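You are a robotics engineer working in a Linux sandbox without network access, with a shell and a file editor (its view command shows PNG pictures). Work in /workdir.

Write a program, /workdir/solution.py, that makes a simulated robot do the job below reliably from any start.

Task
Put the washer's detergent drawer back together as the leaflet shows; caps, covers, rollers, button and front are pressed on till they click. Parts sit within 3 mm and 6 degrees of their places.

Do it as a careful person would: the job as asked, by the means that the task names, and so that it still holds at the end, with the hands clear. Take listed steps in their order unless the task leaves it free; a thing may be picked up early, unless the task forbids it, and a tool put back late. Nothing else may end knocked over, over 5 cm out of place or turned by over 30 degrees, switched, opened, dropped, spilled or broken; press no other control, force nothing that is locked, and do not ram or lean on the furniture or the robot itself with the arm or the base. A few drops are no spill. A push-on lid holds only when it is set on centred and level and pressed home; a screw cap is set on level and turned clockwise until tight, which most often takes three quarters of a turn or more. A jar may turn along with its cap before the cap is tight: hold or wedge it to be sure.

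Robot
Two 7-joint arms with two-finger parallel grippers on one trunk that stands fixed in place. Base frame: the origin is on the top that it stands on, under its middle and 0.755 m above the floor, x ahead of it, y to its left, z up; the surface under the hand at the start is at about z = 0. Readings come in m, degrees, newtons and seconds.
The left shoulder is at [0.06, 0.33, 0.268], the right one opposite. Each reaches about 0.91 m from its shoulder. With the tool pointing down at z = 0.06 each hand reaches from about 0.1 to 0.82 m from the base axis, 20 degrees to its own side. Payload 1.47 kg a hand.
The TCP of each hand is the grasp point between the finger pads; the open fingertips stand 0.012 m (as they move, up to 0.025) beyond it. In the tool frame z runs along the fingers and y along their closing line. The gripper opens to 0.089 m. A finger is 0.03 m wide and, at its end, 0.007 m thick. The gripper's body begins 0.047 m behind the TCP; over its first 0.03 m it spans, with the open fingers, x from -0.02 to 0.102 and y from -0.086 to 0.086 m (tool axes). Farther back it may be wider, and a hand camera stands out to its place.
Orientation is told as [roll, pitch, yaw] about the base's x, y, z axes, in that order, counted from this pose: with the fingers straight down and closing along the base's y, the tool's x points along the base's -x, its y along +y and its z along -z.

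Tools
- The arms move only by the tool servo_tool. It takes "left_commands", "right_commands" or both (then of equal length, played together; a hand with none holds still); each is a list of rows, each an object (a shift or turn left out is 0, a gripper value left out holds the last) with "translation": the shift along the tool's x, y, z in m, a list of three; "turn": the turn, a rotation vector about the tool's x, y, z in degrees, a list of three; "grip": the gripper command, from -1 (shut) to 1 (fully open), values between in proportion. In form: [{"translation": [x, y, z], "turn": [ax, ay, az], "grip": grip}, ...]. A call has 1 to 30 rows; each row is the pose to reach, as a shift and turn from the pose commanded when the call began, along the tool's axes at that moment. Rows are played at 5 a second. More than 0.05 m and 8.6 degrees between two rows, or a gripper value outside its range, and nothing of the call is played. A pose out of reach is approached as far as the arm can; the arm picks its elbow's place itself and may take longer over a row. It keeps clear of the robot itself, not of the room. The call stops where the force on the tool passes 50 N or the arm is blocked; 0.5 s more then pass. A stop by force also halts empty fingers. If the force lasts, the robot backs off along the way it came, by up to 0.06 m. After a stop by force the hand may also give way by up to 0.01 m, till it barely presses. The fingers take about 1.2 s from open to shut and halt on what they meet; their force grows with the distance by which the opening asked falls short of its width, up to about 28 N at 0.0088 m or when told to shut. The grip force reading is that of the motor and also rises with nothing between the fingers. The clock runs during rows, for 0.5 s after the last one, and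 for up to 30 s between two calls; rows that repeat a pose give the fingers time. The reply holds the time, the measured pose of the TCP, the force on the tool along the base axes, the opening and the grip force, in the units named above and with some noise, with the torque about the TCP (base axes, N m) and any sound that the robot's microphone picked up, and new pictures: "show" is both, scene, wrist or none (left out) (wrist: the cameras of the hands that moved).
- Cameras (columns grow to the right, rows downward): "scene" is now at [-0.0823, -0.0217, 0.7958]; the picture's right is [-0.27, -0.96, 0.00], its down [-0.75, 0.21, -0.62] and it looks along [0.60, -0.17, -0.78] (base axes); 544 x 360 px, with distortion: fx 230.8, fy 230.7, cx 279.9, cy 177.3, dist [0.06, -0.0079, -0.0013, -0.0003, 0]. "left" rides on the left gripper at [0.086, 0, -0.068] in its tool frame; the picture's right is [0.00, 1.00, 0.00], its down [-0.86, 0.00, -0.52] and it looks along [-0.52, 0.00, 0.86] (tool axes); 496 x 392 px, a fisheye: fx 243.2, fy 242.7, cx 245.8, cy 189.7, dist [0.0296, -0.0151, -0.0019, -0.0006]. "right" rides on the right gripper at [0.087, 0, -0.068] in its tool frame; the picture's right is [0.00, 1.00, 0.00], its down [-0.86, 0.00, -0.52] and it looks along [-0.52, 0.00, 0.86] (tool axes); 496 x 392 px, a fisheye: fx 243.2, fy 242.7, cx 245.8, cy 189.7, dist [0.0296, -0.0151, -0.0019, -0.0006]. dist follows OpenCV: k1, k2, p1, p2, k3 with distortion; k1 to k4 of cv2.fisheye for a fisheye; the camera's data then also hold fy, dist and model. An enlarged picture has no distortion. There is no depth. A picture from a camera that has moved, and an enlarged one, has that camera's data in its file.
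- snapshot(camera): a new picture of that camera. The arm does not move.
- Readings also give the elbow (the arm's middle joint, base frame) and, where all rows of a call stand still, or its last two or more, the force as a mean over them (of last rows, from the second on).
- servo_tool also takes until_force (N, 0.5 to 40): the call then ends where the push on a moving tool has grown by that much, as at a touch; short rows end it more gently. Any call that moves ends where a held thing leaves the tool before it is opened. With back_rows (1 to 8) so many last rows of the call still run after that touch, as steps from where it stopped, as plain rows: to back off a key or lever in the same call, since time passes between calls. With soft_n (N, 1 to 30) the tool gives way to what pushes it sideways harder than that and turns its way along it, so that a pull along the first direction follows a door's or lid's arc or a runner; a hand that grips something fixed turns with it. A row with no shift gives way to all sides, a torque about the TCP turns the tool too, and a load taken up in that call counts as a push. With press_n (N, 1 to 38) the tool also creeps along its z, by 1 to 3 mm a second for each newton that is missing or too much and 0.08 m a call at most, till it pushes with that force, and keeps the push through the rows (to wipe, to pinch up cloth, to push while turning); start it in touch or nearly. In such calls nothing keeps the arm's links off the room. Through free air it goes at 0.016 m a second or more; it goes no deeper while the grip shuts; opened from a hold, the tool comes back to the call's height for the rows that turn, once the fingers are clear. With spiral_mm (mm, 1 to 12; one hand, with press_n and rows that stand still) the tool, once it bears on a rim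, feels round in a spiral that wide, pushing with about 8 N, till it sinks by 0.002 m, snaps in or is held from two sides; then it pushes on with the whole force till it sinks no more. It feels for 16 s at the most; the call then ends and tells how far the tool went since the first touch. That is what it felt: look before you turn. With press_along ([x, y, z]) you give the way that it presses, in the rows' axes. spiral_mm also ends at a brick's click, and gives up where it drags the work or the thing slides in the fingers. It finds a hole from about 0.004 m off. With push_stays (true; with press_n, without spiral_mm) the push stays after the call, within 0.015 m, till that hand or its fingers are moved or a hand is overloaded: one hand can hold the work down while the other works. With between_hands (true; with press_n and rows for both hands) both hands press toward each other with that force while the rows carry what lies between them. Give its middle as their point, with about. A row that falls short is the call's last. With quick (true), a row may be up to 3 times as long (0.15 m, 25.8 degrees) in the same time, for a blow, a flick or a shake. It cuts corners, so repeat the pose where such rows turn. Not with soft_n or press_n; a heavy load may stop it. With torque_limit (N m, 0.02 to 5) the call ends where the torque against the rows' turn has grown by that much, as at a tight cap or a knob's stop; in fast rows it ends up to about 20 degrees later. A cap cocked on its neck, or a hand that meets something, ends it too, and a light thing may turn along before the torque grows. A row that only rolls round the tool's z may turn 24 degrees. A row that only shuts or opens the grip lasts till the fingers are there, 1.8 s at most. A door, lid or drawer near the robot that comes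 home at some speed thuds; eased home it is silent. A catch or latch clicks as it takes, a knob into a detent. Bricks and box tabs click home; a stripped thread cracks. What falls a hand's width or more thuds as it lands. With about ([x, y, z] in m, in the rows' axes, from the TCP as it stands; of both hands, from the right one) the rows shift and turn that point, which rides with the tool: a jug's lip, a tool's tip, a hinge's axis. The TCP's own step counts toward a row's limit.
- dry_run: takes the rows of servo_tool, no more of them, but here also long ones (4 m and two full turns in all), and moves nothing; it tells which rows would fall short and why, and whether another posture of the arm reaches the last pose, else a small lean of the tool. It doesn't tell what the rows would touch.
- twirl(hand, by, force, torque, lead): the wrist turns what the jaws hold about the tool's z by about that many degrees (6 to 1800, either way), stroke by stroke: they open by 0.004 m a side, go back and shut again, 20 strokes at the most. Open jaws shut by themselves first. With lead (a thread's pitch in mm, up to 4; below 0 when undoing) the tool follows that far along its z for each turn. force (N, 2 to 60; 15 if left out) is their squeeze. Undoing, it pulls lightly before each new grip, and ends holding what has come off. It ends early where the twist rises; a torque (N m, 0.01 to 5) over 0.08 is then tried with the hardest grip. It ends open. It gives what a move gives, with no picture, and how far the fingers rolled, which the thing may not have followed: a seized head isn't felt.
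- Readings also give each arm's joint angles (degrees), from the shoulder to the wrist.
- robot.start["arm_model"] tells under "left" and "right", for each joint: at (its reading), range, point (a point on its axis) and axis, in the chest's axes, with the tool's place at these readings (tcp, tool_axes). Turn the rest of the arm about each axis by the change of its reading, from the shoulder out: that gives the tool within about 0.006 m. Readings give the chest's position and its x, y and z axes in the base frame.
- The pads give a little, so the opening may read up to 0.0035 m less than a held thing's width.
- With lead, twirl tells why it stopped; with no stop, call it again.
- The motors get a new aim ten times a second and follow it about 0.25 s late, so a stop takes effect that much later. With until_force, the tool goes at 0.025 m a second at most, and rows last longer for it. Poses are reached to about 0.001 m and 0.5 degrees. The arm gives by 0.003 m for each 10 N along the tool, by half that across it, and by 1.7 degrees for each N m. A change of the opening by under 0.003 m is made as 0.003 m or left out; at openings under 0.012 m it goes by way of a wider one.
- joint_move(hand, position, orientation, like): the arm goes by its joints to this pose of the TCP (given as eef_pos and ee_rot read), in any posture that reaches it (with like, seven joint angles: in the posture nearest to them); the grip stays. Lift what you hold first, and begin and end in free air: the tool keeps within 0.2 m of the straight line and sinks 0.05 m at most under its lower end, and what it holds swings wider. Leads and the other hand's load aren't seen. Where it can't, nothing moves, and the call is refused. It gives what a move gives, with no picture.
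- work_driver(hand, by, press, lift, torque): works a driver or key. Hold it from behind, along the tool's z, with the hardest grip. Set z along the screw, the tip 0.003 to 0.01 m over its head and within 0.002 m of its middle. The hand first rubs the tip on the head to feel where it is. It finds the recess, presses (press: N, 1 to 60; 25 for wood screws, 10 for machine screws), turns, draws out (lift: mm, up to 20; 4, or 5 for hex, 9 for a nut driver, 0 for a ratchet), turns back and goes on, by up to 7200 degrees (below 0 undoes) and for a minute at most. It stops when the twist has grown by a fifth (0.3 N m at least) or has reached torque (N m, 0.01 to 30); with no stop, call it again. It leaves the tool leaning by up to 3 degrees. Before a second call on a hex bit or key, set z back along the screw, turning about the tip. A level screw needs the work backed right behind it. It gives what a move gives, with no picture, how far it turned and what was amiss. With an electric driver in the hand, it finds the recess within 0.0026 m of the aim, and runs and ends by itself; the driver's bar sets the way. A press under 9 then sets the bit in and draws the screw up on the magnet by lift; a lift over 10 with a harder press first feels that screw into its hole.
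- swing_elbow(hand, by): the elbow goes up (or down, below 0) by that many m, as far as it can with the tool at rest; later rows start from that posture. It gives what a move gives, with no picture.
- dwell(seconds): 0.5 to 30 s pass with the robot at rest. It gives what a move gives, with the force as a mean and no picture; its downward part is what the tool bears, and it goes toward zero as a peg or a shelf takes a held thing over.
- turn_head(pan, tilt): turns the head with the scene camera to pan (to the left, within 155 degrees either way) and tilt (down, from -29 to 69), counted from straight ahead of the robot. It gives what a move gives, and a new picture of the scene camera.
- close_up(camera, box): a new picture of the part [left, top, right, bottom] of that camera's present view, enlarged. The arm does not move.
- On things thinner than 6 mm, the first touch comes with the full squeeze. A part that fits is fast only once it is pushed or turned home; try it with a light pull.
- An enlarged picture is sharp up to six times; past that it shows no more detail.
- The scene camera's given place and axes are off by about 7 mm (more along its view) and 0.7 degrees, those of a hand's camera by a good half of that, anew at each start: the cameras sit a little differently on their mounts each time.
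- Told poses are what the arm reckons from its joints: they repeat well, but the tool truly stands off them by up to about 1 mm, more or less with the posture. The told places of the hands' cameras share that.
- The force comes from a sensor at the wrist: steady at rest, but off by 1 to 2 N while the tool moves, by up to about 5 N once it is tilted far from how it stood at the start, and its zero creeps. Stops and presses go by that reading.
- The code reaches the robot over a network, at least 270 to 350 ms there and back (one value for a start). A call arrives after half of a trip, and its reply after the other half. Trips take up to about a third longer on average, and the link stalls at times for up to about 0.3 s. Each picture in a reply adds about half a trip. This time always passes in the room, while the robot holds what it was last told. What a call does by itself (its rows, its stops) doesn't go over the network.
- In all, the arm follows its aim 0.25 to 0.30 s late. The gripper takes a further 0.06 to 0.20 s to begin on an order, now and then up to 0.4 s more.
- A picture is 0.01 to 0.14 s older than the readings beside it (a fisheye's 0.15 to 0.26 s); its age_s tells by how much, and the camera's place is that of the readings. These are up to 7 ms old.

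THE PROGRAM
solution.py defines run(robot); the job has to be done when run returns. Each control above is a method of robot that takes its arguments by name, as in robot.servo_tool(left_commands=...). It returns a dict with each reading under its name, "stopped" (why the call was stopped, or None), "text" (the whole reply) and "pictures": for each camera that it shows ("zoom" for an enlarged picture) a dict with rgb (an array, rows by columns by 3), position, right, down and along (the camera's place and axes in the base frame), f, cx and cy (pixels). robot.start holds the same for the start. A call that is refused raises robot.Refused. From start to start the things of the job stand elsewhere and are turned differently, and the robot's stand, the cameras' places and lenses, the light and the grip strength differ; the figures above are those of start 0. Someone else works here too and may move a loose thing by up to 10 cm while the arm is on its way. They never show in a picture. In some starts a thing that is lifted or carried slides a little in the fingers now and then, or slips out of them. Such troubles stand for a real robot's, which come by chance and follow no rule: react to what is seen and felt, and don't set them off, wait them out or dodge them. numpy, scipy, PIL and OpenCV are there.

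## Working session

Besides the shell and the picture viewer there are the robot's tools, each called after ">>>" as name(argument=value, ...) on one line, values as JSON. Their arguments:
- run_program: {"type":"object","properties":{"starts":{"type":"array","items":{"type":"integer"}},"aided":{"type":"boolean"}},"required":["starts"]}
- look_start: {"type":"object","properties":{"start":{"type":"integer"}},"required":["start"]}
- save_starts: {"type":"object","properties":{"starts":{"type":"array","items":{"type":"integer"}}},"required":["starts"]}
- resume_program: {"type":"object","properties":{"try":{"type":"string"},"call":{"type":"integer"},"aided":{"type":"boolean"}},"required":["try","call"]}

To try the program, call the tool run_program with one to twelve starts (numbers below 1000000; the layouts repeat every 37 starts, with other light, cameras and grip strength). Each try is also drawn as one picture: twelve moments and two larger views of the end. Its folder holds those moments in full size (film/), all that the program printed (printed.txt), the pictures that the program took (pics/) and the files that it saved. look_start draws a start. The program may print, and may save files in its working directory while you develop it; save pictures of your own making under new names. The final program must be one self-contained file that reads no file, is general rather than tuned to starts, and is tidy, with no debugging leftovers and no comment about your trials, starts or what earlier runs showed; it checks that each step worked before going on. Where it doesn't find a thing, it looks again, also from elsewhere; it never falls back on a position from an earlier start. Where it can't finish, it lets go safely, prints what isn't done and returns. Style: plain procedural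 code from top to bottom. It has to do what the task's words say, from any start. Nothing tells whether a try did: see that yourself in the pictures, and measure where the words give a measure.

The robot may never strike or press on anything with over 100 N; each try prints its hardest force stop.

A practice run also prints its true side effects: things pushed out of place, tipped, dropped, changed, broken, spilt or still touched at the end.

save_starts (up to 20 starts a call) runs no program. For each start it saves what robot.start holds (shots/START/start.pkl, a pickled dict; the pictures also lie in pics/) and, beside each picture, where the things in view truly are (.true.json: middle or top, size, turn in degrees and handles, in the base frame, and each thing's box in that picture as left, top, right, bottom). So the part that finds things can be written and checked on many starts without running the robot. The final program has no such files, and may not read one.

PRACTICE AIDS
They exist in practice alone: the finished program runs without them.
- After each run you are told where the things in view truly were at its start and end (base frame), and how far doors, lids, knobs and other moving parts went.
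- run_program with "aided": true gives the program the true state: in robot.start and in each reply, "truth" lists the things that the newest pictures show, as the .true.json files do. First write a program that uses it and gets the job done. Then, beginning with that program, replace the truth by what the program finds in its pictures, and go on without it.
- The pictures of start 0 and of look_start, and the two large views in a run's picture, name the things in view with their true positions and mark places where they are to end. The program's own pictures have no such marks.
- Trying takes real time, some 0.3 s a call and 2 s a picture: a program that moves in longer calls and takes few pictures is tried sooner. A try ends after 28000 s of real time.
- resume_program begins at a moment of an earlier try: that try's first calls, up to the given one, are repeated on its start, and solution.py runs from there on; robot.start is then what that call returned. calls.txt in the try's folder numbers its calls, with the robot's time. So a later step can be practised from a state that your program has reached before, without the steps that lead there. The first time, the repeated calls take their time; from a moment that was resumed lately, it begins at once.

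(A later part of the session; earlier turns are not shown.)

```bash
cd /workdir; cat src/e_finding.py
```

```text
# ---------------------------------------------------------------------------------- finding

SEEN = 0.4      # the least support with which a thing counts as seen
SURE = 0.5      # the support with which a lost part needn't be looked for any further
SWEEP = [np.array([530, y, 20.0]) for y in (-200, -490, 90)]    # where the camera is aimed to cover the table


def refit(name, views, slack, basis=None):
    one = things[name]
    return fit(one["shape"], one["colour"], one["pose"], views, slack, basis, others(name))


def search_upright(name, views, within):
    """Poses at which the thing may stand, each with its support in the views, the best first."""
    shape, colour, repeat = (things[name][key] for key in ("shape", "colour", "repeat"))
    around, large = others(name, *riders(name)), shape["radius"] > 120
    turns = [spin(yaw) for yaw in range(0, repeat or 1, 5 if shape["radius"] > 80 else 10)]
    poses = candidates(shape, colour, views[0], [shape["middle"][2] + (0 if large else 4)], lambda sight: turns, [0], around, within, 6)
    if repeat == 360:
        poses += [pose @ about(shape["middle"], spin(180)) for pose in poses[:2]]
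    found = []
    for pose in poses:
        pose, seen = fit(shape, colour, pose, views[:1], [5, 5, 5, 0.5, 0.5, 3] if large else [3, 3, 0, 0, 0, 5 * bool(repeat)], others=around)
        also = [fit(shape, colour, pose, [view], [2, 2, 0, 0, 0, bool(repeat)], others=around)[1] for view in views[1:]]
        found.append((pose, np.mean([seen] + also)))
    return sorted(found, key=lambda entry: -entry[1])


def search_tumbled(name, views, heights, within):
    """Poses at which the part may lie in any way, each with its support in the views, the best first."""
    shape, colour, repeat = (things[name][key] for key in ("shape", "colour", "repeat"))
    around = others(name)
    sides = [np.sin(np.radians(polar)) * bearing(azimuth) + np.cos(np.radians(polar)) * Z for polar in range(0, 181, 18)
             for azimuth in (steps(0, repeat, 20 / max(0.01, np.sin(np.radians(polar)))) if repeat else [0])]
    poses = candidates(shape, colour, views[0], heights, lambda sight: [aligning(side, sight) for side in sides],
                       np.arange(0, 360, 12), around, within, 70)
    ranked, found = [], []
    for pose in poses:
        # The first view tells the line of sight, the others how far along it the part lies.
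        middle = carry(pose, shape["middle"])
        sight = middle - eye_pose(views[0])[:3, 3]
        slides = frame(np.outer(np.arange(2, 75, 3) - middle[2], sight / sight[2]))
        score = sum(agreement(view, colour, probes(shape, pose, view, most=70), slides, 6) for view in views)
        ranked.append((score.max(), slides[score.argmax()] @ pose, aligning(Z, sight)))
    for _, pose, axes in sorted(ranked, key=lambda entry: -entry[0])[:16]:
        for slack in [3, 3, 5, 10, 10, 5], [1.5, 1.5, 2, 5, 5, 3]:
            pose, seen = fit(shape, colour, pose, views, slack, frame(carry(pose, shape["middle"])) @ axes, around)
        found.append((pose, seen))
    return sorted(found, key=lambda entry: -entry[1])


def hollows_show(pose, views):
    """Above 0 if the views show the front's dark recess and peg holes where this pose has them, below 0 if they show none there."""
    hollows = [(X, np.median, [(11, y, 20) for y in range(-42, 43, 6)], [(11, y, 20) for y in (-78, -70, -62, 62, 70, 78)])]
    hollows += [(-Z, np.min, [(x, y + step, 0) for x in (-2, 0, 2) for step in range(-4, 5, 2)],
                 [(x, y + step, 0) for x in (-2, 2) for step in (-13, 13)]) for y in (-55, 55)]
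    evidence = 0
    for facing, measure, dark, light in hollows:
        for view in views:
            shades = [values_at(smooth(view), project(view, spots[in_sight(view, spots, others("front"))])).mean(1)
                      for spots in (carry(pose, dark), carry(pose, light))]
            if min(map(len, shades)) >= 3 and angle_between(pose[:3, :3] @ facing, eye_pose(view)[:3, 3] - carry(pose, np.mean(dark, 0))) < 80:
                evidence += 0.85 - min(1.05, measure(shades[0]) / max(1, measure(shades[1])))
    return evidence


def siphon_shows(pose, views):
    """Above 0 if the views show a cup's siphon and cross bar where this pose has them, below 0 if they show none there."""
    evidence = 0
    for view in views:
        points, _, _, weights = match(CUP, pose, view, (), 2)
        evidence += (np.minimum(1, 2 * weights) - 0.5)[(np.abs(points[:, :2]) < [45, 17]).all(1)].sum()
    return evidence


def right_way_round(name, pose, views):
    """Of the pose of a cup or the front and those half a turn from it, the one that the views bear out."""
    shape, colour = things[name]["shape"], things[name]["colour"]
    poses = sorted((pose @ about(shape["middle"], frame(turn=180 * axis)) for axis in (0 * X, X, Y, Z)), key=tilt_of)
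    pose = max(poses, key=lambda one: (hollows_show if shape is FRONT else siphon_shows)(one, views))
    return fit(shape, colour, pose, views, [1.5, 1.5, 1.5, 2, 2, 2], others=others(name))[0]


def best(found):
    return max(found, key=lambda entry: entry[1], default=(None, 0))


def possible(name, pose, views):
    """Whether the part can be seen to lie so: resting on something, not in it, and not nearly hidden in all views."""
    shape, around = things[name]["shape"], others(name)
    skin = carry(pose, shape["skin"])
    resting = skin[:, 2].min() < 7
    for other, place in others(name, "leaflet"):
        points = carry(inv(place), skin)
        resting |= inside(other, points, 5).any()
        if other is shape and norm(carry(place, shape["middle"]) - carry(pose, shape["middle"])) < 6:
            return False
        if other is not HOLDER and inside(other, points, -2).mean() > 0.1:
            return False
    return resting and floor_gap(shape, pose) > -4.5 and any(
        len(outline(shape, pose, view, around)[0]) > 0.25 * len(outline(shape, pose, view)[0]) for view in views)


def search(name, views, within):
    """Poses in the circle at which the part may stand or lie, each with its support, the best first."""
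    shape, colour, around = things[name]["shape"], things[name]["colour"], others(name)
    rest = [without(view, around) for view in views]
    found = [fit(shape, colour, pose, rest, [1.5, 1.5, 1.5, 2, 2, 2], others=around) for pose, _ in search_upright(name, rest, within)[:3]]
    for first, heights in enumerate([(12, 34), (20, 50), (8, 42)][:len(views)]):
        found += search_tumbled(name, rest[first:] + rest[:first], heights, within)
        found = [entry for entry in found if possible(name, entry[0], views)]
        if best(found)[1] > 0.7:
            break
    return sorted(found, key=lambda entry: -entry[1])


def recognise(name, views, within, sure):
    """The part's best pose in the circle and its support. It is searched for unless it is sure to be where it was or belongs."""
    one, around = things[name], others(name)
    shape, colour, rest = one["shape"], one["colour"], [without(view, around) for view in views]
    found = [fit(shape, colour, one["pose"], rest, [2] * 6, others=around)]
    if things[one["host"]]["pose"] is not None and norm((seat(name)[:3, 3] - within[0])[:2]) < within[1]:
        # On its seat many of its edges fall on those of its host; only the others tell whether it is there.
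        pose, seen = fit(shape, colour, seat(name), views, [2] * 6, others=around)
        telling = np.concatenate([values_at(view["unknown"], outline(shape, pose, view, around)[1]) for view in rest])
        found.append((pose, min(seen, support(shape, colour, pose, rest, around) * len(telling) / (1 + telling.sum()))))
    found = [entry for entry in found if possible(name, entry[0], views)]
    if best(found)[1] < sure:
        found += search(name, views, within)
    pose, seen = best(found)
    if seen > SEEN and one["repeat"] == 360:
        pose = right_way_round(name, pose, views)
    note(name, "recognised", round(seen, 2), sorted((round(entry[1], 2) for entry in found), reverse=True)[:5])
    return (settled(name, pose), seen) if seen > 0 else (None, 0)


def views_of(point, radius, distance, slant, count=3):
    """Close-ups of the ball around the point from so many sides."""
    views, around = [], obstacles(held.get("name"))
    for yaws in (180, 150, 210), (270, 300, 240, 320), (90, 60, 120, 40):
        poses = [aloft(viewpoint(point, distance, outward(HAND, point) + yaw, slant - lean / 2, lean)) for lean in (0, 20, 40) for yaw in yaws]
        poses = [pose for pose in poses if reaches(pose) and clearance(pose, FULL_WIDTH, around) > 8]
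        if poses and len(views) < count:
            travel(poses[0], width=None if held else FULL_WIDTH)
            views.append(look(HAND, point, radius))
    return views


def inspect(name, point, radius):
    """Looks closely for the part around the point, and at its neighbours there. Returns its best pose and the support for that."""
    one, point = things[name], np.r_[point[:2], 20]
    views = views_of(point, radius + one["shape"]["radius"], 215, 28)
    if not views:
        return None, 0
    last, one["pose"] = one["pose"], None
    for other, neighbour in things.items():
        if neighbour["host"] and neighbour["pose"] is not None and not neighbour["fitted"] and norm(centre(other) - point) < radius + 30:
            pose, seen = recognise(other, views, (centre(other), 60), 0.5)
            if seen > SEEN:
                neighbour["pose"] = pose
    one["pose"] = last
    one["pose"], seen = recognise(name, views, (point, radius), 0.9)
    note(name, "inspected", point.round(), round(seen, 2), off_truth(name), draw=(views[0], [name]))
    return one["pose"], seen


def find(name):
    """Looks for the part where it was last, then around there, then all over the table. Returns whether it is found."""
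    one, near, found, tried = things[name], list(SWEEP), [], []
    far = [spot + shift for shift in (130 * X, -130 * X) for spot in SWEEP] + [SWEEP[1] - 200 * Y, SWEEP[2] + 150 * Y]
    if one["pose"] is not None:
        last = centre(name)
        near = [np.r_[last[:2], 20]] + sorted(near, key=lambda spot: norm(spot - last))
        found.append(inspect(name, last, 70))
    for spot, enough in [(spot, SURE) for spot in near] + [(spot, SEEN) for spot in far]:
        views = views_of(spot, 230, 330, 22, 2) if best(found)[1] < enough else []
        for pose, seen in search(name, views, (spot, 230))[:6] if views else []:
            one["pose"] = pose
            note(name, "swept", spot.round(), round(seen, 2), centre(name).round())
            if best(found)[1] < enough and seen > 0.7 * SEEN and all(norm(centre(name) - other) > 30 for other in tried):
                tried.append(centre(name))
                found.append(inspect(name, centre(name), 35))
    pose, seen = best(found)
    one["pose"] = pose if seen > SEEN else None
    return seen > SEEN


def find_drawer():
    """Looks for the drawer, from high above the table. Returns the views that show it."""
    for spot in SWEEP:
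        travel(aloft(viewpoint(spot, 400, outward(HAND, spot) + 170, 8, 0)))
        views = [look(HAND, spot, 300)]
        pose, seen = best(search_upright("drawer", views, (spot, 300)))
        note("drawer found", round(seen, 2))
        if seen > SEEN:
            set_pose("drawer", pose)
            return views
    raise RuntimeError("the drawer is nowhere to be seen")


def follow_drawer(views, slack=2):
    """Notes where the views show the drawer now. Returns whether they show it."""
    pose, seen = refit("drawer", views, [slack, slack, 0.4, 0.15, 0.15, slack / 2])
    note("drawer", round(seen, 2), delta(things["drawer"]["pose"], pose))
    if seen > SEEN:
        set_pose("drawer", pose)
    return seen > SEEN


def calibrate(camera, views, drawer_slack, lens_slack):
    """Finds how the camera sits on its mount from views of the drawer. Returns the drawer's support then."""
    lens, pose, around = lenses[camera], things["drawer"]["pose"], others("drawer")
    shift = max(1, 1.3 * lens_slack[0], np.radians(lens_slack[3]) * norm(eye_pose(views[0])[:3, 3] - pose[:3, 3]))
    matches = [match(DRAWER, refit("drawer", [view], [shift] * 3 + [lens_slack[3]] * 3)[0], view, around, 2.5) for view in views]
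    if drawer_slack:
        pose = frame(pose[:3, 3] * [1, 1, 0], yaw_of(pose) * Z)
    for scatter in 6, 1, 0.7:
        basis = frame(pose[:3, 3])
        twist = solve(pose, views, matches, drawer_slack * LEVEL, basis, scatter, lens_slack)
        pose = nudged(basis, twist[:6]) @ pose
        lens["correction"] = lens["correction"] @ frame(twist[6:9], twist[9:])
        matches = [match(DRAWER, pose, view, around, 2.5) for view in views]
    set_pose("drawer", pose)
    return support(DRAWER, "white", pose, views, around)


def balance(view):
    """Takes the camera's colour cast from the drawer, which is grey."""
    pixels = project(view, carry(things["drawer"]["pose"], DRAWER["skin"] * [0.7, 0.7, 0] + 30 * Z))
    colours = values_at(smooth(view), pixels[in_picture(view, pixels)])
    lenses[view["camera"]]["white"] = np.median(colours / colours.mean(1, keepdims=True), 0)
    for colour in COLOURS:
        view.pop(colour, None)


def head_view(point):
    """A close-up of the head's camera, lined up with the drawer as the hand's camera has it, in a list; none if the drawer is hidden."""
    view, before = look("scene", point, 100), lenses["scene"]["correction"]
    seen = calibrate("scene", [view], 0, [0, 0, 0, 0.15, 0.15, 0])
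    note("head", round(seen, 2), delta(before, lenses["scene"]["correction"]))
    if seen > SEEN:
        return [view]
    lenses["scene"]["correction"] = before
    return []


def calibrate_cameras():
    """Measures the drawer from all sides, and with it the hand's and the head's camera."""
    for _ in range(3):
        views = find_drawer()
        for yaw, slant, lean, distance in (250, 25, 0, 300), (180, 5, -15, 230), (110, 25, 0, 300), (150, 35, 12, 250):
            pose = viewpoint(centre("drawer"), distance, yaw, slant, lean)
            if reaches(pose):
                travel(pose)
                views.insert(0, look(HAND, centre("drawer"), 150))
        lenses[HAND]["correction"] = lenses["scene"]["correction"] = np.eye(4)
        calibrate(HAND, views, 20, [5, 5, 5, 0.6, 0.6, 0.6])
        note("calibrated", delta(np.eye(4), lenses[HAND]["correction"]), off_truth("drawer"))
        if min(support(DRAWER, "white", things["drawer"]["pose"], [view]) for view in views) > 0.8 * SEEN:
            balance(views[len(views) // 2])
            travel(viewpoint(SWEEP[1], 330, 160, 22))
            view = look("scene", centre("drawer"), 150)
            calibrate("scene", [view], 0, [7, 7, 12, 0.7, 0.7, 0.7])
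            note("head calibrated", delta(np.eye(4), lenses["scene"]["correction"]))
            balance(view)
            return
    raise RuntimeError("the drawer can't be measured")


def survey(names):
    """Finds the trays, the parts that stand on them, and the holders in which the dividers stand."""
    zones = []
    for spot in SWEEP[1:]:
        views, tray = views_of(spot, 220, 330, 22, 2), f"tray {len(zones)}"
        things[tray] = thing(TRAY, "green", 180)
        pose, seen = best(search_upright(tray, views, (spot, 200)))
        if seen > SEEN / 2:
            things[tray]["pose"] = frame(pose[:3, 3] * [1, 1, 0], yaw_of(pose) * Z)
        note(tray, round(seen, 2), pose[:3, 3].round(), round(yaw_of(pose)))
        zones.append((views, (spot, 220)))
    for name in sorted(names, key=lambda name: (-things[name]["shape"]["radius"], things[name]["colour"] == "grey")):
        pose, seen, views = best([(None, 0, [])] + [(pose, seen, views) for views, within in zones for pose, seen in search_upright(name, views, within)
                                                    if possible(name, pose, views) and floor_at(pose[:3, 3]) > 4])
        if seen > SEEN:
            things[name]["pose"] = settled(name, right_way_round(name, pose, views) if things[name]["repeat"] == 360 else pose)
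            if "divider" in name:
                things["holder of " + name] = dict(thing(HOLDER, "green", 180), pose=things[name]["pose"])
        note(name, round(seen, 2), off_truth(name))
    note([note(draw=(views[0], list(things))) for views, _ in zones] and "")
```

```bash
cd /workdir; cat src/a_shapes.py src/b_arms.py
```

```text
"""Puts the washer's detergent drawer back together.

Lengths are in mm, angles in degrees, and poses are 4 x 4 matrices in the robot's base frame.
Every thing is found by laying a model of its edges over the camera pictures. A check that fails
raises RuntimeError; the part is then looked for again, and its step is repeated.
"""
from itertools import islice

import cv2
import numpy as np
from numpy.linalg import inv, norm
from scipy.spatial import cKDTree
from scipy.spatial.transform import Rotation

# ---------------------------------------------------------------------------------- frames

X, Y, Z = np.eye(3)


def frame(at=(0, 0, 0), turn=(0, 0, 0)):
    """The pose (or stack of poses) with this origin and this rotation vector."""
    at, turn = np.asarray(at, float), np.asarray(turn, float)
    pose = np.zeros(np.broadcast_shapes(at.shape, turn.shape)[:-1] + (4, 4))
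    pose[..., :3, :3] = Rotation.from_rotvec(turn, degrees=True).as_matrix()
    pose[..., :3, 3] = at
    pose[..., 3, 3] = 1
    return pose


def spin(angle):
    return frame(turn=angle * Z)


def carry(pose, points):
    return np.asarray(points, float) @ pose[:3, :3].T + pose[:3, 3]


def raised(pose, height):
    return frame(height * Z) @ pose


def turn_of(pose):
    return Rotation.from_matrix(pose[:3, :3]).as_rotvec(degrees=True)


def yaw_of(pose):
    return np.degrees(np.arctan2(pose[1, 0], pose[0, 0]))


def tilt_of(pose):
    return np.degrees(np.arccos(np.clip(pose[2, 2], -1, 1)))


def angle_between(a, b):
    return np.degrees(np.arccos(np.clip(unit(a) @ unit(b), -1, 1)))


def aligning(a, b):
    """The shortest turn that takes the direction a to b."""
    axis = np.cross(a, b)
    return frame(turn=angle_between(a, b) * unit(axis if norm(axis) > 1e-6 else np.cross(a, X + 2 * Y)))


def about(point, motion):
    """The motion with its turn taken about this point."""
    return frame(point) @ motion @ frame(-np.asarray(point))


def bearing(angle):
    return np.array([np.cos(np.radians(angle)), np.sin(np.radians(angle)), 0])


def unit(vectors):
    return vectors / np.maximum(norm(vectors, axis=-1, keepdims=True), 1e-9)


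# ---------------------------------------------------------------------------------- shapes


def box(x0, x1, y0, y1, z0, z1):
    return [min(x0, x1), min(y0, y1), z0], [max(x0, x1), max(y0, y1), z1]


def drum(x, y, radius, z0, z1, top_radius=None):
    return x, y, radius, top_radius or radius, z0, z1


def inside(shape, points, margin=0.0):
    """Which points lie in the shape grown by the margin."""
    points = points[:, None]
    low, high = shape["boxes"][:, 0] - margin, shape["boxes"][:, 1] + margin
    x, y, r0, r1, z0, z1 = shape["drums"].T
    z = points[..., 2]
    radius = r0 + (r1 - r0) * np.clip((z - z0) / (z1 - z0), 0, 1) + margin
    in_drum = (np.hypot(points[..., 0] - x, points[..., 1] - y) < radius) & (z > z0 - margin) & (z < z1 + margin)
    return ((points > low) & (points < high)).all(2).any(1) | in_drum.any(1)


def screened(shape, points, eye, shrink=0.15):
    """Which points the shape hides from the eye."""
    ray = eye - points
    ray = np.where(np.abs(ray) < 1e-6, 1e-6, ray)[:, None]
    points = points[:, None]
    a, b = (shape["boxes"][:, 0] + shrink - points) / ray, (shape["boxes"][:, 1] - shrink - points) / ray
    enter, leave = np.minimum(a, b).max(2), np.maximum(a, b).min(2)
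    hidden = ((enter < leave) & (leave > 0) & (enter < 1)).any(1)
    x, y, r0, r1, z0, z1 = shape["drums"].T
    dx, dy = points[..., 0] - x, points[..., 1] - y
    square, mixed = ray[..., 0] ** 2 + ray[..., 1] ** 2, dx * ray[..., 0] + dy * ray[..., 1]
    gap = mixed ** 2 - square * (dx ** 2 + dy ** 2 - (np.minimum(r0, r1) - shrink) ** 2)
    root = np.sqrt(np.maximum(gap, 0))
    a, b = (z0 + shrink - points[..., 2]) / ray[..., 2], (z1 - shrink - points[..., 2]) / ray[..., 2]
    enter = np.maximum((-mixed - root) / square, np.minimum(a, b))
    leave = np.minimum((-mixed + root) / square, np.maximum(a, b))
    return hidden | ((gap > 0) & (enter < leave) & (leave > 0) & (enter < 1)).any(1)


def steps(start, end, step):
    count = max(1, int(round(abs(end - start) / step)))
    return start + (np.arange(count) + 0.5) * (end - start) / count


def solid(boxes=(), drums=(), rings=(), step=1.5):
    """A shape made of boxes and upright drums, with points along its outer edges and on its skin."""
    shape = {"boxes": np.array(boxes, float).reshape(-1, 2, 3), "drums": np.array(drums, float).reshape(-1, 6)}
    points, along, skin = [], [], []
    for corners in shape["boxes"]:
        for axis in range(3):
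            a, b = (axis + 1) % 3, (axis + 2) % 3
            run = steps(*corners[:, axis], step)
            across = [0.2 * (i * np.eye(3)[a] + j * np.eye(3)[b]) for i in (-1, 1) for j in (-1, 1)]
            for at_a in corners[:, a]:
                for at_b in corners[:, b]:
                    edge = np.zeros((len(run), 3))
                    edge[:, axis], edge[:, a], edge[:, b] = run, at_a, at_b
                    edge = edge[sum(inside(shape, edge + shift).astype(int) for shift in across) == 1]
                    points.append(edge)
                    along.append(np.tile(np.eye(3)[axis], (len(edge), 1)))
        spans = [np.linspace(low, high, 2 + int((high - low) / (3 * step))) for low, high in corners.T]
        skin.append(np.stack(np.meshgrid(*spans), -1).reshape(-1, 3))
    circles = list(rings)
    for x, y, r0, r1, z0, z1 in shape["drums"]:
        circles += [(x, y, r0, z0), (x, y, r1, z1)]
        skin += [[x, y, z] + r0 * bearing(angle)[None] for z in np.linspace(z0, z1, 2 + int((z1 - z0) / (3 * step)))
                 for angle in range(0, 360, 30)]
    for x, y, radius, z in dict.fromkeys(circles):
        outward = np.array([bearing(angle) for angle in steps(0, 360, 57 * step / max(radius, 5))])
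        edge = [x, y, z] + radius * outward
        if (x, y, radius, z) not in rings:
            free = ~inside(shape, edge + 0.3 * outward, 0.05)
            edge, outward = edge[free], outward[free]
        points.append(edge)
        along.append(np.cross(Z, outward))
    skin = np.vstack(skin)
    shape.update(points=np.vstack(points), along=np.vstack(along), step=step, skin=skin[~inside(shape, skin, -0.3)],
                 middle=(skin.min(0) + skin.max(0)) / 2, radius=norm(np.ptp(skin, axis=0)) / 2)
    return shape


def walls(length, width, height, thick, floor):
    return [box(-length, length, -width, width, 0, floor)] + [
        wall for side in (-1, 1) for wall in (box(-length, length, side * width, side * (width - thick), 0, height),
                                              box(side * length, side * (length - thick), -width, width, 0, height))]


def drawer_shape():
    """The drawer: x runs toward its front, y to the left."""
    boxes, drums = walls(100, 78, 42, 3, 4) + [box(100, 123, -70, 70, 0, 4.5)], []
    for side in (-1, 1):
        boxes += [box(-100, 100, 28 * side, 31 * side, 0, 42), box(-8, -5, 31 * side, 75 * side, 0, 30),
                  box(-129, -100, 44 * side, 74 * side, 0, 23.5)]
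        for x, y, foot, top in (-116, 59 * side, 23.5, 39), (112, 55 * side, 4, 34):
            drums += [drum(x, y, 4, foot, top - 2), drum(x, y, 4, top - 2, top, 2.5)]
        for x, y, half in (-70, 0, 28), (20, 0, 28), (-55, -53, 22):
            for rib in (-1, 1):
                span = y + side * half, y + side * (half - 4)
                boxes += [box(x + 1.9 * rib, x + 4.9 * rib, *span, 3, 38), box(x + 3.7 * rib, x + 4.9 * rib, *span, 3, 42)]
    drums += [drum(-65, 53, 11, 3, 33), drum(-65, 53, 5, 33, 45), drum(-65, 53, 5, 45, 47, 3.5)]
    return solid(boxes, drums, step=2)


def divider_shape(half):
    return solid([box(-1.5, 1.5, -half, half, 4, 38), box(-1.5, 1.5, 3 - half, half - 3, 0, 4),
                  box(-1.5, 1.5, -12.8, 12.8, 38, 60)], step=1)


DRAWER = drawer_shape()
NARROW_DIVIDER, WIDE_DIVIDER = divider_shape(21.15), divider_shape(27.15)
CUP = solid(walls(50, 21.4, 52, 2.4, 2.4) + [box(-6, -3.6, -19, 19, 41, 52)],
            [drum(-28, 0, 5, 2.4, 40), drum(-28, 0, 5, 40, 42, 3.5)])
CAP = solid(drums=[drum(0, 0, 9, 0, 60.5), drum(0, 0, 9, 60.5, 62, 7.5)], rings=[(0, 0, 9.05, 39.5), (0, 0, 5.6, 0)], step=1)
COVER = solid([box(-25, 25, -18.5, 18.5, 0, 7), box(-28, 28, -21.5, 21.5, 7, 9.5), box(-15, 15, -2, 2, 9.5, 26)], step=1)
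BUTTON = solid(drums=[drum(0, 0, 11, 0, 17.6), drum(0, 0, 15, 17.6, 26.7), drum(0, 0, 15, 26.7, 28, 13.6)], step=1)
ROLLER = solid(drums=[drum(0, 0, 12, 0, 14)], rings=[(0, 0, 5.3, 0), (0, 0, 5.3, 14)], step=1)
FRONT = solid([box(-11, 11, -88, 88, 0, 70)], step=2)
TRAY = solid(walls(115, 130, 11, 4, 5), step=2)
HOLDER = solid([box(-6, 6, -16, 16, 0, 12)])
LEAFLET = solid([box(-150, 150, -210, 210, -4, 0)], step=5)


def fingertip(width):
    """How far the fingertips stand beyond the TCP at this opening."""
    return np.sqrt(55 ** 2 - (width / 2 - 8.9) ** 2) - 29.7


def hand_boxes(width):
    """The body, camera, fingers and knuckles of a hand, in its tool frame."""
    tip, boxes = fingertip(width), [box(-20, 20, -50, 50, -80, -47), box(-42, 42, -52, 52, -290, -80), box(20, 102, -22, 22, -110, -47)]
    for side in (-1, 1):
        for thick, begin, end in (7, 0, 13), (13, 13, 36), (22, 36, 52), (38, 52, 66), (46, 66, 90):
            boxes.append(box(-15, 15, side * width / 2, side * (width / 2 + thick), tip - end, tip - begin))
    return boxes


# ---------------------------------------------------------------------------------- arms

SHOULDER = {"left": np.array([60, 330, 268.0]), "right": np.array([60, -330, 268.0])}
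FINGERS_DOWN = np.diag([-1.0, 1, -1, 1])
FULL_WIDTH = 88.8
HAND = "right"  # the one that fits the parts

link = {}       # the robot and its latest readings
aims = {}       # the pose that each hand is commanded to
lenses = {}     # for each camera: a whole picture, its told place, the correction to that, and its colour cast


def ask(name, **arguments):
    reply = getattr(link["robot"], name)(**arguments)
    link.update(reply)
    link["clicks"] += "snap" in str(reply.get("heard"))
    return reply


def tool(hand):
    pose = frame(1000 * np.array(link[hand + "_eef_pos"]))
    pose[:3, :3] = Rotation.from_euler("xyz", link[hand + "_ee_rot"], degrees=True).as_matrix()
    return pose @ FINGERS_DOWN


def opening(hand):
    return 1000 * link[hand + "_width"]


def tool_pose(at, yaw, lean=0):
    """Fingers down, turned by the yaw, then leaning their tips toward the camera's side."""
    return frame(at) @ spin(yaw) @ frame(turn=lean * Y) @ FINGERS_DOWN


def outward(hand, at):
    return np.degrees(np.arctan2(at[1] - SHOULDER[hand][1], at[0] - SHOULDER[hand][0]))


def stance(hand, pose):
    """A tool pose as place, lean and yaw, the yaw counted so that no path crosses the wrist's stop."""
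    axis = np.cross(-Z, pose[:3, 2])
    lean = unit(axis) * np.degrees(np.arctan2(norm(axis), -pose[2, 2]))
    stop = outward(hand, pose[:3, 3])
    yaw = (yaw_of(frame(turn=-lean) @ pose @ FINGERS_DOWN) - stop) % 360 + stop
    return np.r_[pose[:3, 3], lean, yaw]


def lean_of(pose):
    return angle_between(pose[:3, 2], -Z)


def drawn_back(pose, distance):
    return pose @ frame(-distance * Z)


def wrist(hand, pose):
    """The middle of the wrist, which sits beside the tool's axis, toward the shoulder."""
    arm = SHOULDER[hand] - carry(pose, -247 * Z)
    return SHOULDER[hand] - arm + 76 * unit(arm - (arm @ pose[:3, 2]) * pose[:3, 2])


def raised_elbow(hand, pose):
    """Where the elbow is at this tool pose if it is as high as it can be."""
    upper_arm, forearm, arm = 297, 352, wrist(hand, pose) - SHOULDER[hand]
    along = min(upper_arm, (upper_arm ** 2 - forearm ** 2 + arm @ arm) / (2 * norm(arm)))
    return SHOULDER[hand] + along * unit(arm) + np.sqrt(upper_arm ** 2 - along ** 2) * unit(Z * (arm @ arm) - arm[2] * arm)


def grip_value(width):
    return float(np.clip(2 * width / FULL_WIDTH - 1, -1, 1))


def route(hand, start, goals, pace=35, rest=0):
    """Poses at most pace mm apart that lead through the goals, with rest more at each."""
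    path, here = [], stance(hand, start)
    for goal in goals:
        change = stance(hand, goal) - here
        count = int(max(1, np.ceil(norm(change[:3]) / pace), np.ceil((norm(change[3:6]) + abs(change[6])) / min(8, 2 * pace))))
        for step in here + change * np.arange(1, count + 1)[:, None] / count:
            path.append(frame(step[:3], step[3:6]) @ spin(step[6]) @ FINGERS_DOWN)
        path += path[-1:] * rest
        here = here + change
    return path


def rows_for(hand, path):
    return [{"translation": (step[:3, 3] / 1000).tolist(), "turn": turn_of(step).tolist()} for step in inv(aims[hand]) @ np.array(path)]


def passable(hand, *goals):
    """Whether the arm could follow the tool through the goals."""
    path = route(hand, aims[hand], goals)
    rows = rows_for(hand, path[::-1 - len(path) // 30][::-1])
    return "fall short" not in link["robot"].dry_run(**{hand + "_commands": rows})["text"]


def play(paths, width=None, **options):
    """Takes each hand along its list of poses. Returns whether that was ended by the touch that the options ask for."""
    while any(paths.values()):
        count = min(next((i for i, pose in enumerate(path[:30]) if norm(turn_of(inv(aims[hand]) @ pose)) > 165), min(30, len(path)))
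                    for hand, path in paths.items())
        commands = {hand + "_commands": rows_for(hand, path[:count]) for hand, path in paths.items()}
        for rows in commands.values() if width is not None else []:
            rows[0]["grip"] = grip_value(width)
        stopped = ask("servo_tool", **commands, **options)["stopped"]
        if not stopped and "out of reach" in link["text"] and any(offset(path[count - 1], tool(hand)) > 4 for hand, path in paths.items()):
            stopped = "the arm has fallen short"
        touched = "as much as was asked" in str(stopped)
        for hand, path in paths.items():
            aims[hand] = halted_at(hand, [aims[hand]] + path[:count]) if touched else tool(hand) if stopped else path[count - 1]
        if touched:
            return True
        if stopped:
            raise RuntimeError(stopped)
        paths = {hand: path[count:] for hand, path in paths.items()}
    return False


def move(hand, *goals, pace=35, rest=1, **options):
    return play({hand: route(hand, aims[hand], goals, pace, rest)}, **options)


def halted_at(hand, path):
    """Where a stop has left the commanded pose: on the path, abreast of the tool."""
    between = [a @ frame(share * (inv(a) @ b)[:3, 3], share * turn_of(inv(a) @ b))
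               for a, b in zip(path, path[1:]) for share in np.linspace(0, 1, 21)]
    nearest = min(between, key=lambda pose: offset(pose, tool(hand)))
    return nearest if offset(nearest, tool(hand)) < 4 else tool(hand)


def offset(pose, other):
    return norm(pose[:3, 3] - other[:3, 3]) + norm(turn_of(inv(pose) @ other))


def trim_aim(hand):
    """In free air the tool stands at its commanded pose, so their difference is an error in the reckoning."""
    error = inv(aims[hand]) @ tool(hand)
    share = 0.3 if offset(np.eye(4), error) < 2 else 1
    aims[hand] = aims[hand] @ frame(share * error[:3, 3], share * turn_of(error))


def force(hand):
    return np.array(link[hand + "_contact_force"])


def set_fingers(hand, width):
    ask("servo_tool", **{hand + "_commands": [{"grip": grip_value(width)}] * 3})


def unfold(hand, at):
    """Brings the arm into its elbow-up posture, with the camera on the far side of the hand."""
    swing = outward(hand, at) * (1 if hand == "right" else -1)
    ask("joint_move", hand=hand, position=(np.array(at) / 1000).tolist(), orientation=[0, 0, 180],
        like=[swing, 0, 0, 90, 0, 90, swing])
    aims[hand] = tool(hand)


# ---------------------------------------------------------------------------------- pictures


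def camera_pose(picture):
    pose = frame(1000 * np.array(picture["position"]))
    pose[:3, :3] = Rotation.from_matrix(np.c_[picture["right"], picture["down"], picture["along"]]).as_matrix()
    return pose


def robot_parts():
    """Shapes and poses of the hands and arms, for what they hide."""
    parts = []
    for hand in SHOULDER:
        pose = tool(hand)
        parts.append(({"boxes": np.array(hand_boxes(opening(hand))), "drums": np.zeros((0, 6))}, pose))
        joints = [SHOULDER[hand] * [1, 1, 0], SHOULDER[hand], 1000 * np.array(link[hand + "_elbow"]), carry(pose, -247 * Z)]
        for a, b in zip(joints, joints[1:]):
            limb = frame(a)
            limb[:3, :3] = Rotation.align_vectors([b - a], [Z])[0].as_matrix()
            parts.append(({"boxes": np.zeros((0, 2, 3)), "drums": np.array([drum(0, 0, 80, -50, norm(b - a) + 50)])}, limb))
    return parts


def look(camera, point, radius):
    """A close-up of the ball around the point."""
    lens = lenses[camera]
    whole = lens["picture"]
    ray = carry(inv((tool(camera) if camera in SHOULDER else np.eye(4)) @ lens["place"] @ lens["correction"]), point)
    spread = np.arctan2(norm(ray[:2]), ray[2]) + np.arctan(radius / norm(ray)) * np.array([-1, 1])
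    if whole["model"] != "fisheye":
        spread = np.tan(spread.clip(-1.2, 1.2))
    spread = whole["f"] * spread * (1 + whole["dist"][0] * spread ** 2 + whole["dist"][1] * spread ** 4)
    half = np.clip(np.ptp(spread) / 2, 42, 150)
    size = np.array(whole["rgb"].shape[1::-1])
    middle = np.clip([whole["cx"], whole["cy"]] + spread.mean() * unit(ray[:2]), half, size - half)
    corners = [int(value) for value in np.r_[middle - half, middle + half]]
    picture = ask("close_up", camera=camera, box=corners)["pictures"]["zoom"]
    rgb = np.asarray(picture["rgb"])
    return {"rgb": rgb, "f": picture["f"], "centre": np.array([picture["cx"], picture["cy"]]), "told": camera_pose(picture),
            "camera": camera, "robot": robot_parts(), "unknown": np.ones(rgb.shape[:2], np.uint8)}


def viewpoint(point, distance, yaw, slant, lean=0):
    """The tool pose from which the camera sees the point at this distance and slant from the vertical."""
    pose = tool_pose((0, 0, 0), yaw, lean)
    eye = point + distance * (np.cos(np.radians(slant)) * Z - np.sin(np.radians(slant)) * bearing(yaw))
    return frame(eye - carry(pose, lenses[HAND]["place"][:3, 3])) @ pose


def connect(robot):
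    link.clear()
    link.update(robot.start, robot=robot, clicks=0)
    aims.update({hand: tool(hand) for hand in SHOULDER})
    pictures = dict(robot.start["pictures"], **ask("turn_head", pan=-16, tilt=52)["pictures"])
    for camera, picture in pictures.items():
        lenses[camera] = {"picture": picture, "place": inv(aims.get(camera, np.eye(4))) @ camera_pose(picture),
                          "correction": np.eye(4), "white": np.array([1.1, 1, 0.9])}
```

```bash
cd /workdir; cat src/d_things.py src/z_run.py
```

```text
# ---------------------------------------------------------------------------------- the things

things = {}     # by name: shape, colour, pose (None while unknown) and, for parts, how they are fitted
held = {}       # the part in the hand: its name, its hold (the tool's pose in its frame) and the opening


def thing(shape, colour, repeat):
    """repeat: the turn about its z after which it looks the same (0 if it is round)."""
    return {"shape": shape, "colour": colour, "repeat": repeat, "pose": None, "host": None, "fitted": False}


def part(shape, colour, repeat, host, seat, entry, grip, pinches, rests, heel=0, gape=None):
    """seat: its place on its host. entry: the height over the seat at which it meets the host.
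    grip: how it is held for fitting: fingertips' place, yaw and width.
    pinches: where else it can be held: an axis to close along and the box between the pads.
    rests: how it can be set down: its upward axis, the turns it still needs then, and how far it may tilt.
    heel: half its length, if it goes in one end first. gape: the fingers' opening for pressing it, if it has to click."""
    return dict(thing(shape, colour, repeat), host=host, seat=frame(seat), entry=entry, grip=grip, pinches=pinches,
                rests=rests, heel=heel, gape=gape, clicked=False, missed=[])


def divider(shape, colour, x, y):
    half = shape["boxes"][0, 1, 1]
    pinches = [(0, box(-1.5, 1.5, -12.8, 12.8, 38, 60)), (1, box(-1.5, 1.5, -12.8, 12.8, 40, 60)),
               (0, box(-1.5, 1.5, -half, half, 4, 38)), (1, box(-1.5, 1.5, -half, half, 4, 38)), (2, box(-1.5, 1.5, -12.8, 12.8, 0, 60))]
    return part(shape, colour, 180, "drawer", (x, y, 4), 38, ((0, 0, 41), 90, 3), pinches, [(X, 1, 80), (-X, 1, 80)])


def cup(colour, y):
    body = box(-50, 50, -21.4, 21.4, 0, 52)
    rests = [(Z, 0, 20), (X, 1, 6), (-X, 1, 6), (Y, 2, 20), (-Y, 2, 20), (-Z, 2, 20)]
    return part(CUP, colour, 360, "drawer", (46, y, 4), 38, ((0, 0, 40.5), 0, 42.8), [(1, body), (2, body)], rests, heel=50)


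def cap(colour):
    pinches = [(1, box(-1.5, 1.5, -9, 9, 2, 60)), (2, box(-6, 6, -6, 6, 0, 62))]
    return part(CAP, colour, 0, colour + " cup", (-28, 0, 8), 34, ((0, 0, 46), 0, 18), pinches, [(Z, 0, 1), (X, 1, 6), (-X, 1, 6)], gape=0)


def cover(colour):
    plate, tab = box(-28, 28, -21.5, 21.5, 7, 9.5), box(-15, 15, -2, 2, 9.5, 26)
    pinches = [(0, plate), (1, plate), (0, tab), (1, tab), (2, box(-15, 15, -2, 2, 0, 26))]
    rests = [(Z, 0, 55)] + [(axis, 1, 45) for axis in (X, -X, Y, -Y)] + [(-Z, 2, 45)]
    return part(COVER, colour, 180, colour + " cup", (22, 0, 45), 7, ((0, 0, 11), 0, 4), pinches, rests, heel=25, gape=0)


def button():
    pinches = [(1, box(-1.5, 1.5, -15, 15, 17.6, 26.7)), (1, box(-1.5, 1.5, -11, 11, 0, 17)), (2, box(-8, 8, -8, 8, 0, 28))]
    rests = [(Z, 0, 15), (X, 1, 15), (-X, 1, 15), (-Z, 2, 15)]
    return part(BUTTON, "orange", 0, "drawer", (-65, 53, 34), 13, ((0, 0, 13), 0, 30), pinches, rests, gape=0)


def roller(y):
    pinches = [(1, box(-1.5, 1.5, -12, 12, 0, 14)), (2, box(-8, 8, -8, 8, 0, 14))]
    rests = [(Z, 0, 30), (-Z, 0, 30), (X, 1, 3), (-X, 1, 3)]
    return part(ROLLER, "black", 0, "drawer", (-116, y, 24), 15, ((0, 0, 1.5), 0, 24), pinches, rests, gape=11)


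def front():
    body = box(-11, 11, -88, 88, 0, 70)
    rests = [(Z, 0, 1), (Y, 1, 1), (-Y, 1, 1), (X, 2, 20), (-X, 2, 20), (-Z, 2, 1)]
    return part(FRONT, "white", 360, "drawer", (112, 0, 5), 29, ((0, 0, 46), 90, 22), [(0, body), (2, body)], rests, gape=0)


def parts_in_order():
    """The parts, in the leaflet's order."""
    return {"red divider": divider(NARROW_DIVIDER, "red", -55, -53), "grey divider": divider(WIDE_DIVIDER, "grey", -70, 0),
            "teal divider": divider(WIDE_DIVIDER, "teal", 20, 0), "blue cup": cup("blue", 53), "yellow cup": cup("yellow", -53),
            "blue cap": cap("blue"), "yellow cap": cap("yellow"), "blue cover": cover("blue"), "yellow cover": cover("yellow"),
            "button": button(), "left roller": roller(59), "right roller": roller(-59), "front": front()}


def others(*names):
    """Shapes and poses of all known things but the named ones."""
    return [(one["shape"], one["pose"]) for name, one in things.items() if name not in names and one["pose"] is not None]


def riders(name):
    """The parts that have been fitted to this thing, and to those."""
    return [rider for other, one in things.items() if one["host"] == name and one["fitted"] for rider in [other] + riders(other)]


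def set_pose(name, pose):
    """Notes where the thing is now; what is fitted to it goes along."""
    for rider in riders(name):
        things[rider]["pose"] = pose @ inv(things[name]["pose"]) @ things[rider]["pose"]
    things[name]["pose"] = pose


def centre(name):
    return carry(things[name]["pose"], things[name]["shape"]["middle"])


def seat(name):
    return things[things[name]["host"]]["pose"] @ things[name]["seat"]


def at_seat(name):
    """Whether the part is where it belongs, but for the last press and the error of seeing it under other parts."""
    one = things[name]
    error = inv(seat(name)) @ one["pose"]
    repeat, allowed = one["repeat"] or 1, 2.5 if one["gape"] is None and not riders(name) else 4
    return (norm(carry(error, one["shape"]["middle"]) - one["shape"]["middle"]) < allowed
            and tilt_of(error) < 5 and abs((yaw_of(error) + repeat / 2) % repeat - repeat / 2) < 5)


def floor_at(point):
    """The height of the table, or of the tray's or drawer's floor, under the point."""
    for shape, pose in others():
        if (shape is TRAY or shape is DRAWER) and (np.abs(carry(inv(pose), point)[:2]) < shape["boxes"][0, 1, :2]).all():
            return shape["boxes"][0, 1, 2]
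    return 0


def floor_gap(shape, pose):
    """How far the shape's lowest point is over the floor."""
    low = min(carry(pose, shape["skin"]), key=lambda point: point[2])
    return low[2] - min(floor_at(low), floor_at(carry(pose, shape["middle"])))


def settled(name, pose):
    """The pose without what is noise or makes no difference: flat where it is nearly flat, and a round part's y level."""
    one = things[name]
    shape, middle = one["shape"], carry(pose, one["shape"]["middle"])
    if shape is ROLLER and tilt_of(pose) > 90:
        pose = pose @ about(shape["middle"], frame(turn=180 * X))
    if not one["repeat"] and 3.5 < tilt_of(pose) < 176.5:
        pose = pose @ spin(np.degrees(np.arctan2(pose[2, 1], pose[2, 0])))
    upward = max(np.vstack([pose[:3, :3].T, -pose[:3, :3].T]), key=lambda axis: axis[2])
    if angle_between(upward, Z) < 3.5:
        pose = about(middle, aligning(upward, Z)) @ pose
    gap = floor_gap(shape, pose)
    return raised(pose, -gap) if gap < 2.5 else pose


def obstacles(*names):
    """Points on all known things but the named ones, floors left out."""
    points = np.vstack([np.zeros((0, 3))] + [carry(pose, shape["skin"]) for shape, pose in others(*names)])
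    return points[points[:, 2] > 5.6]


def clearance(pose, width, points, hand=HAND):
    """The gap between the hand and wrist at this tool pose and the nearest of the points, 20 at the most."""
    gap = norm(points - wrist(hand, pose), axis=1).min(initial=85) - 65
    points, boxes = carry(inv(pose), points), np.array(hand_boxes(width))
    points = points[(points[:, 2] < 45) & (np.abs(points[:, 1]) < 110) & (np.abs(points[:, 0] - 30) < 92)][:, None]
    return np.maximum(boxes[:, 0] - points, points - boxes[:, 1]).max(2).min(initial=gap)


def lowest(pose, width):
    """The height of the hand's lowest point at this tool pose, with a margin for all but the fingers."""
    heights = (np.array(hand_boxes(width)) * pose[2, :3]).min(1).sum(1)
    return pose[2, 3] + min(heights[:3].min() - 6, heights[3:].min())


# ---------------------------------------------------------------------------------- travelling


def leaflet_gap(pose, elbow):
    """How near the arm's middle line comes to the leaflet at this tool pose, with the elbow at this place."""
    if things["leaflet"]["pose"] is None:
        return np.inf
    arm = np.linspace([SHOULDER[HAND], wrist(HAND, pose)], [elbow, elbow], 10).reshape(-1, 3)
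    arm, (low, high) = carry(inv(things["leaflet"]["pose"]), arm), LEAFLET["boxes"][0]
    return norm(arm - arm.clip(low, high), axis=1).min()


def reaches(pose):
    """Whether the working hand can take this pose, with the arm clear of the leaflet."""
    return (200 < norm(wrist(HAND, pose) - SHOULDER[HAND]) < 632 and 30 < stance(HAND, pose)[6] - outward(HAND, pose[:3, 3]) < 330
            and leaflet_gap(pose, raised_elbow(HAND, pose)) > 45)


def overhead(*poses):
    """The height of the TCP at which the hand, and what it holds, passes over all parts in each of these poses."""
    top = max([75] + [carry(pose, shape["skin"])[:, 2].max() for shape, pose in others("leaflet", held.get("name"))])
    bottoms = [lowest(pose, 40) - pose[2, 3] for pose in poses]
    if held:
        bottoms += [carry(pose @ inv(held["hold"]), things[held["name"]]["shape"]["skin"])[:, 2].min() - pose[2, 3] for pose in poses]
    return top + 13 - min(bottoms)


def aloft(pose, height=None):
    """The pose, raised to this height if it is lower; without one, so far that it is over all parts."""
    return raised(pose, max(0, (height or overhead(pose)) - pose[2, 3]))


def go(*goals, **options):
    """Moves the working hand and keeps track of what it holds. Returns whether it touched something."""
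    try:
        touched = move(HAND, *goals, **options)
    finally:
        if held:
            things[held["name"]]["pose"] = tool(HAND) @ inv(held["hold"])
    if held and opening(HAND) < held["width"] - 1.5:
        raise RuntimeError("it has slipped out of the fingers")
    return touched


def mind_elbow(goal):
    """Lifts the elbow if it has sunk so far that the arm would come near the leaflet at this tool pose."""
    droop = 1000 * np.array(link[HAND + "_elbow"]) - raised_elbow(HAND, aims[HAND])
    if norm(droop) > 60 and leaflet_gap(goal, raised_elbow(HAND, goal) + droop) < 47 + 0.3 * norm(droop):
        ask("swing_elbow", hand=HAND, by=0.3)
        note("SWUNG", droop.round(), (1000 * np.array(link[HAND + "_elbow"]) - raised_elbow(HAND, aims[HAND])).round(), delta(aims[HAND], tool(HAND)))


def travel(goal, width=None):
    """Goes up till it is over all parts, across, and down to the goal."""
    here, way = aims[HAND], [goal]
    if norm(here[:2, 3] - goal[:2, 3]) + norm(turn_of(inv(here) @ goal)) > 12:
        across, around = route(HAND, here, way), obstacles(held.get("name"))
        height = overhead(here, *across)
        while height < 330 and any(clearance(aloft(pose, height), FULL_WIDTH, around) < 6 for pose in across):
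            height += 25
            note("HIGHER", round(height), stance(HAND, goal).round())
        way = [aloft(here, height)] * int(here[2, 3] < height - 1) + [aloft(goal, height)] * int(goal[2, 3] < height - 1) + way
    path = route(HAND, here, way, 24 if held else 42, rest=1)
    stretch = 5 if max(lean_of(here), lean_of(goal)) > 42 else len(path)     # the elbow wanders fast when the tool leans far
    for start in range(0, len(path), stretch):
        mind_elbow(path[:start + stretch][-1])
        go(*path[start:start + stretch], width=width, pace=50, rest=0)
    missed = offset(goal, tool(HAND))
    trim_aim(HAND)
    if missed > 8:
        raise RuntimeError("the arm has fallen short")


# ---------------------------------------------------------------------------------- the job


def look_over(names):
    """Looks at the drawer from several sides, and marks the parts that aren't seen in their places as not fitted."""
    views = drawer_views()
    for name in names:
        things[name]["fitted"] = seen_in_place(name, things[name]["pose"], views, 0.8 * SEEN)


def finish():
    """Sets down what the hand may still hold, and takes the hand clear."""
    for _ in range(3):
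        try:
            withdraw()
            go(aloft(aims[HAND], 300))
            return
        except (RuntimeError, link["robot"].Refused) as mishap:
            print(f"Withdrawing: {mishap}")


def run(robot):
    connect(robot)
    parts = parts_in_order()
    things.clear()
    things.update(parts, drawer=thing(DRAWER, "white", 360))
    try:
        for hand, side in SIDES.items():
            move(hand, aloft(aims[hand], 350))
        for hand, side in SIDES.items():
            unfold(hand, (430, side * 500, 340))
        clear_leaflet()
        calibrate_cameras()
        survey(list(parts))
        if all(fit_part(name, parts[name]["pose"] is None) for name in parts):
            look_over(parts)
            all(fit_part(name, True) for name in parts if not parts[name]["fitted"])
    except (RuntimeError, robot.Refused) as mishap:
        print(f"Stopped: {mishap}")
    finish()
    left = [name for name, one in parts.items() if not one["fitted"]]
    print("Not fitted: " + ", ".join(left) if left else "The drawer is back together.")
```

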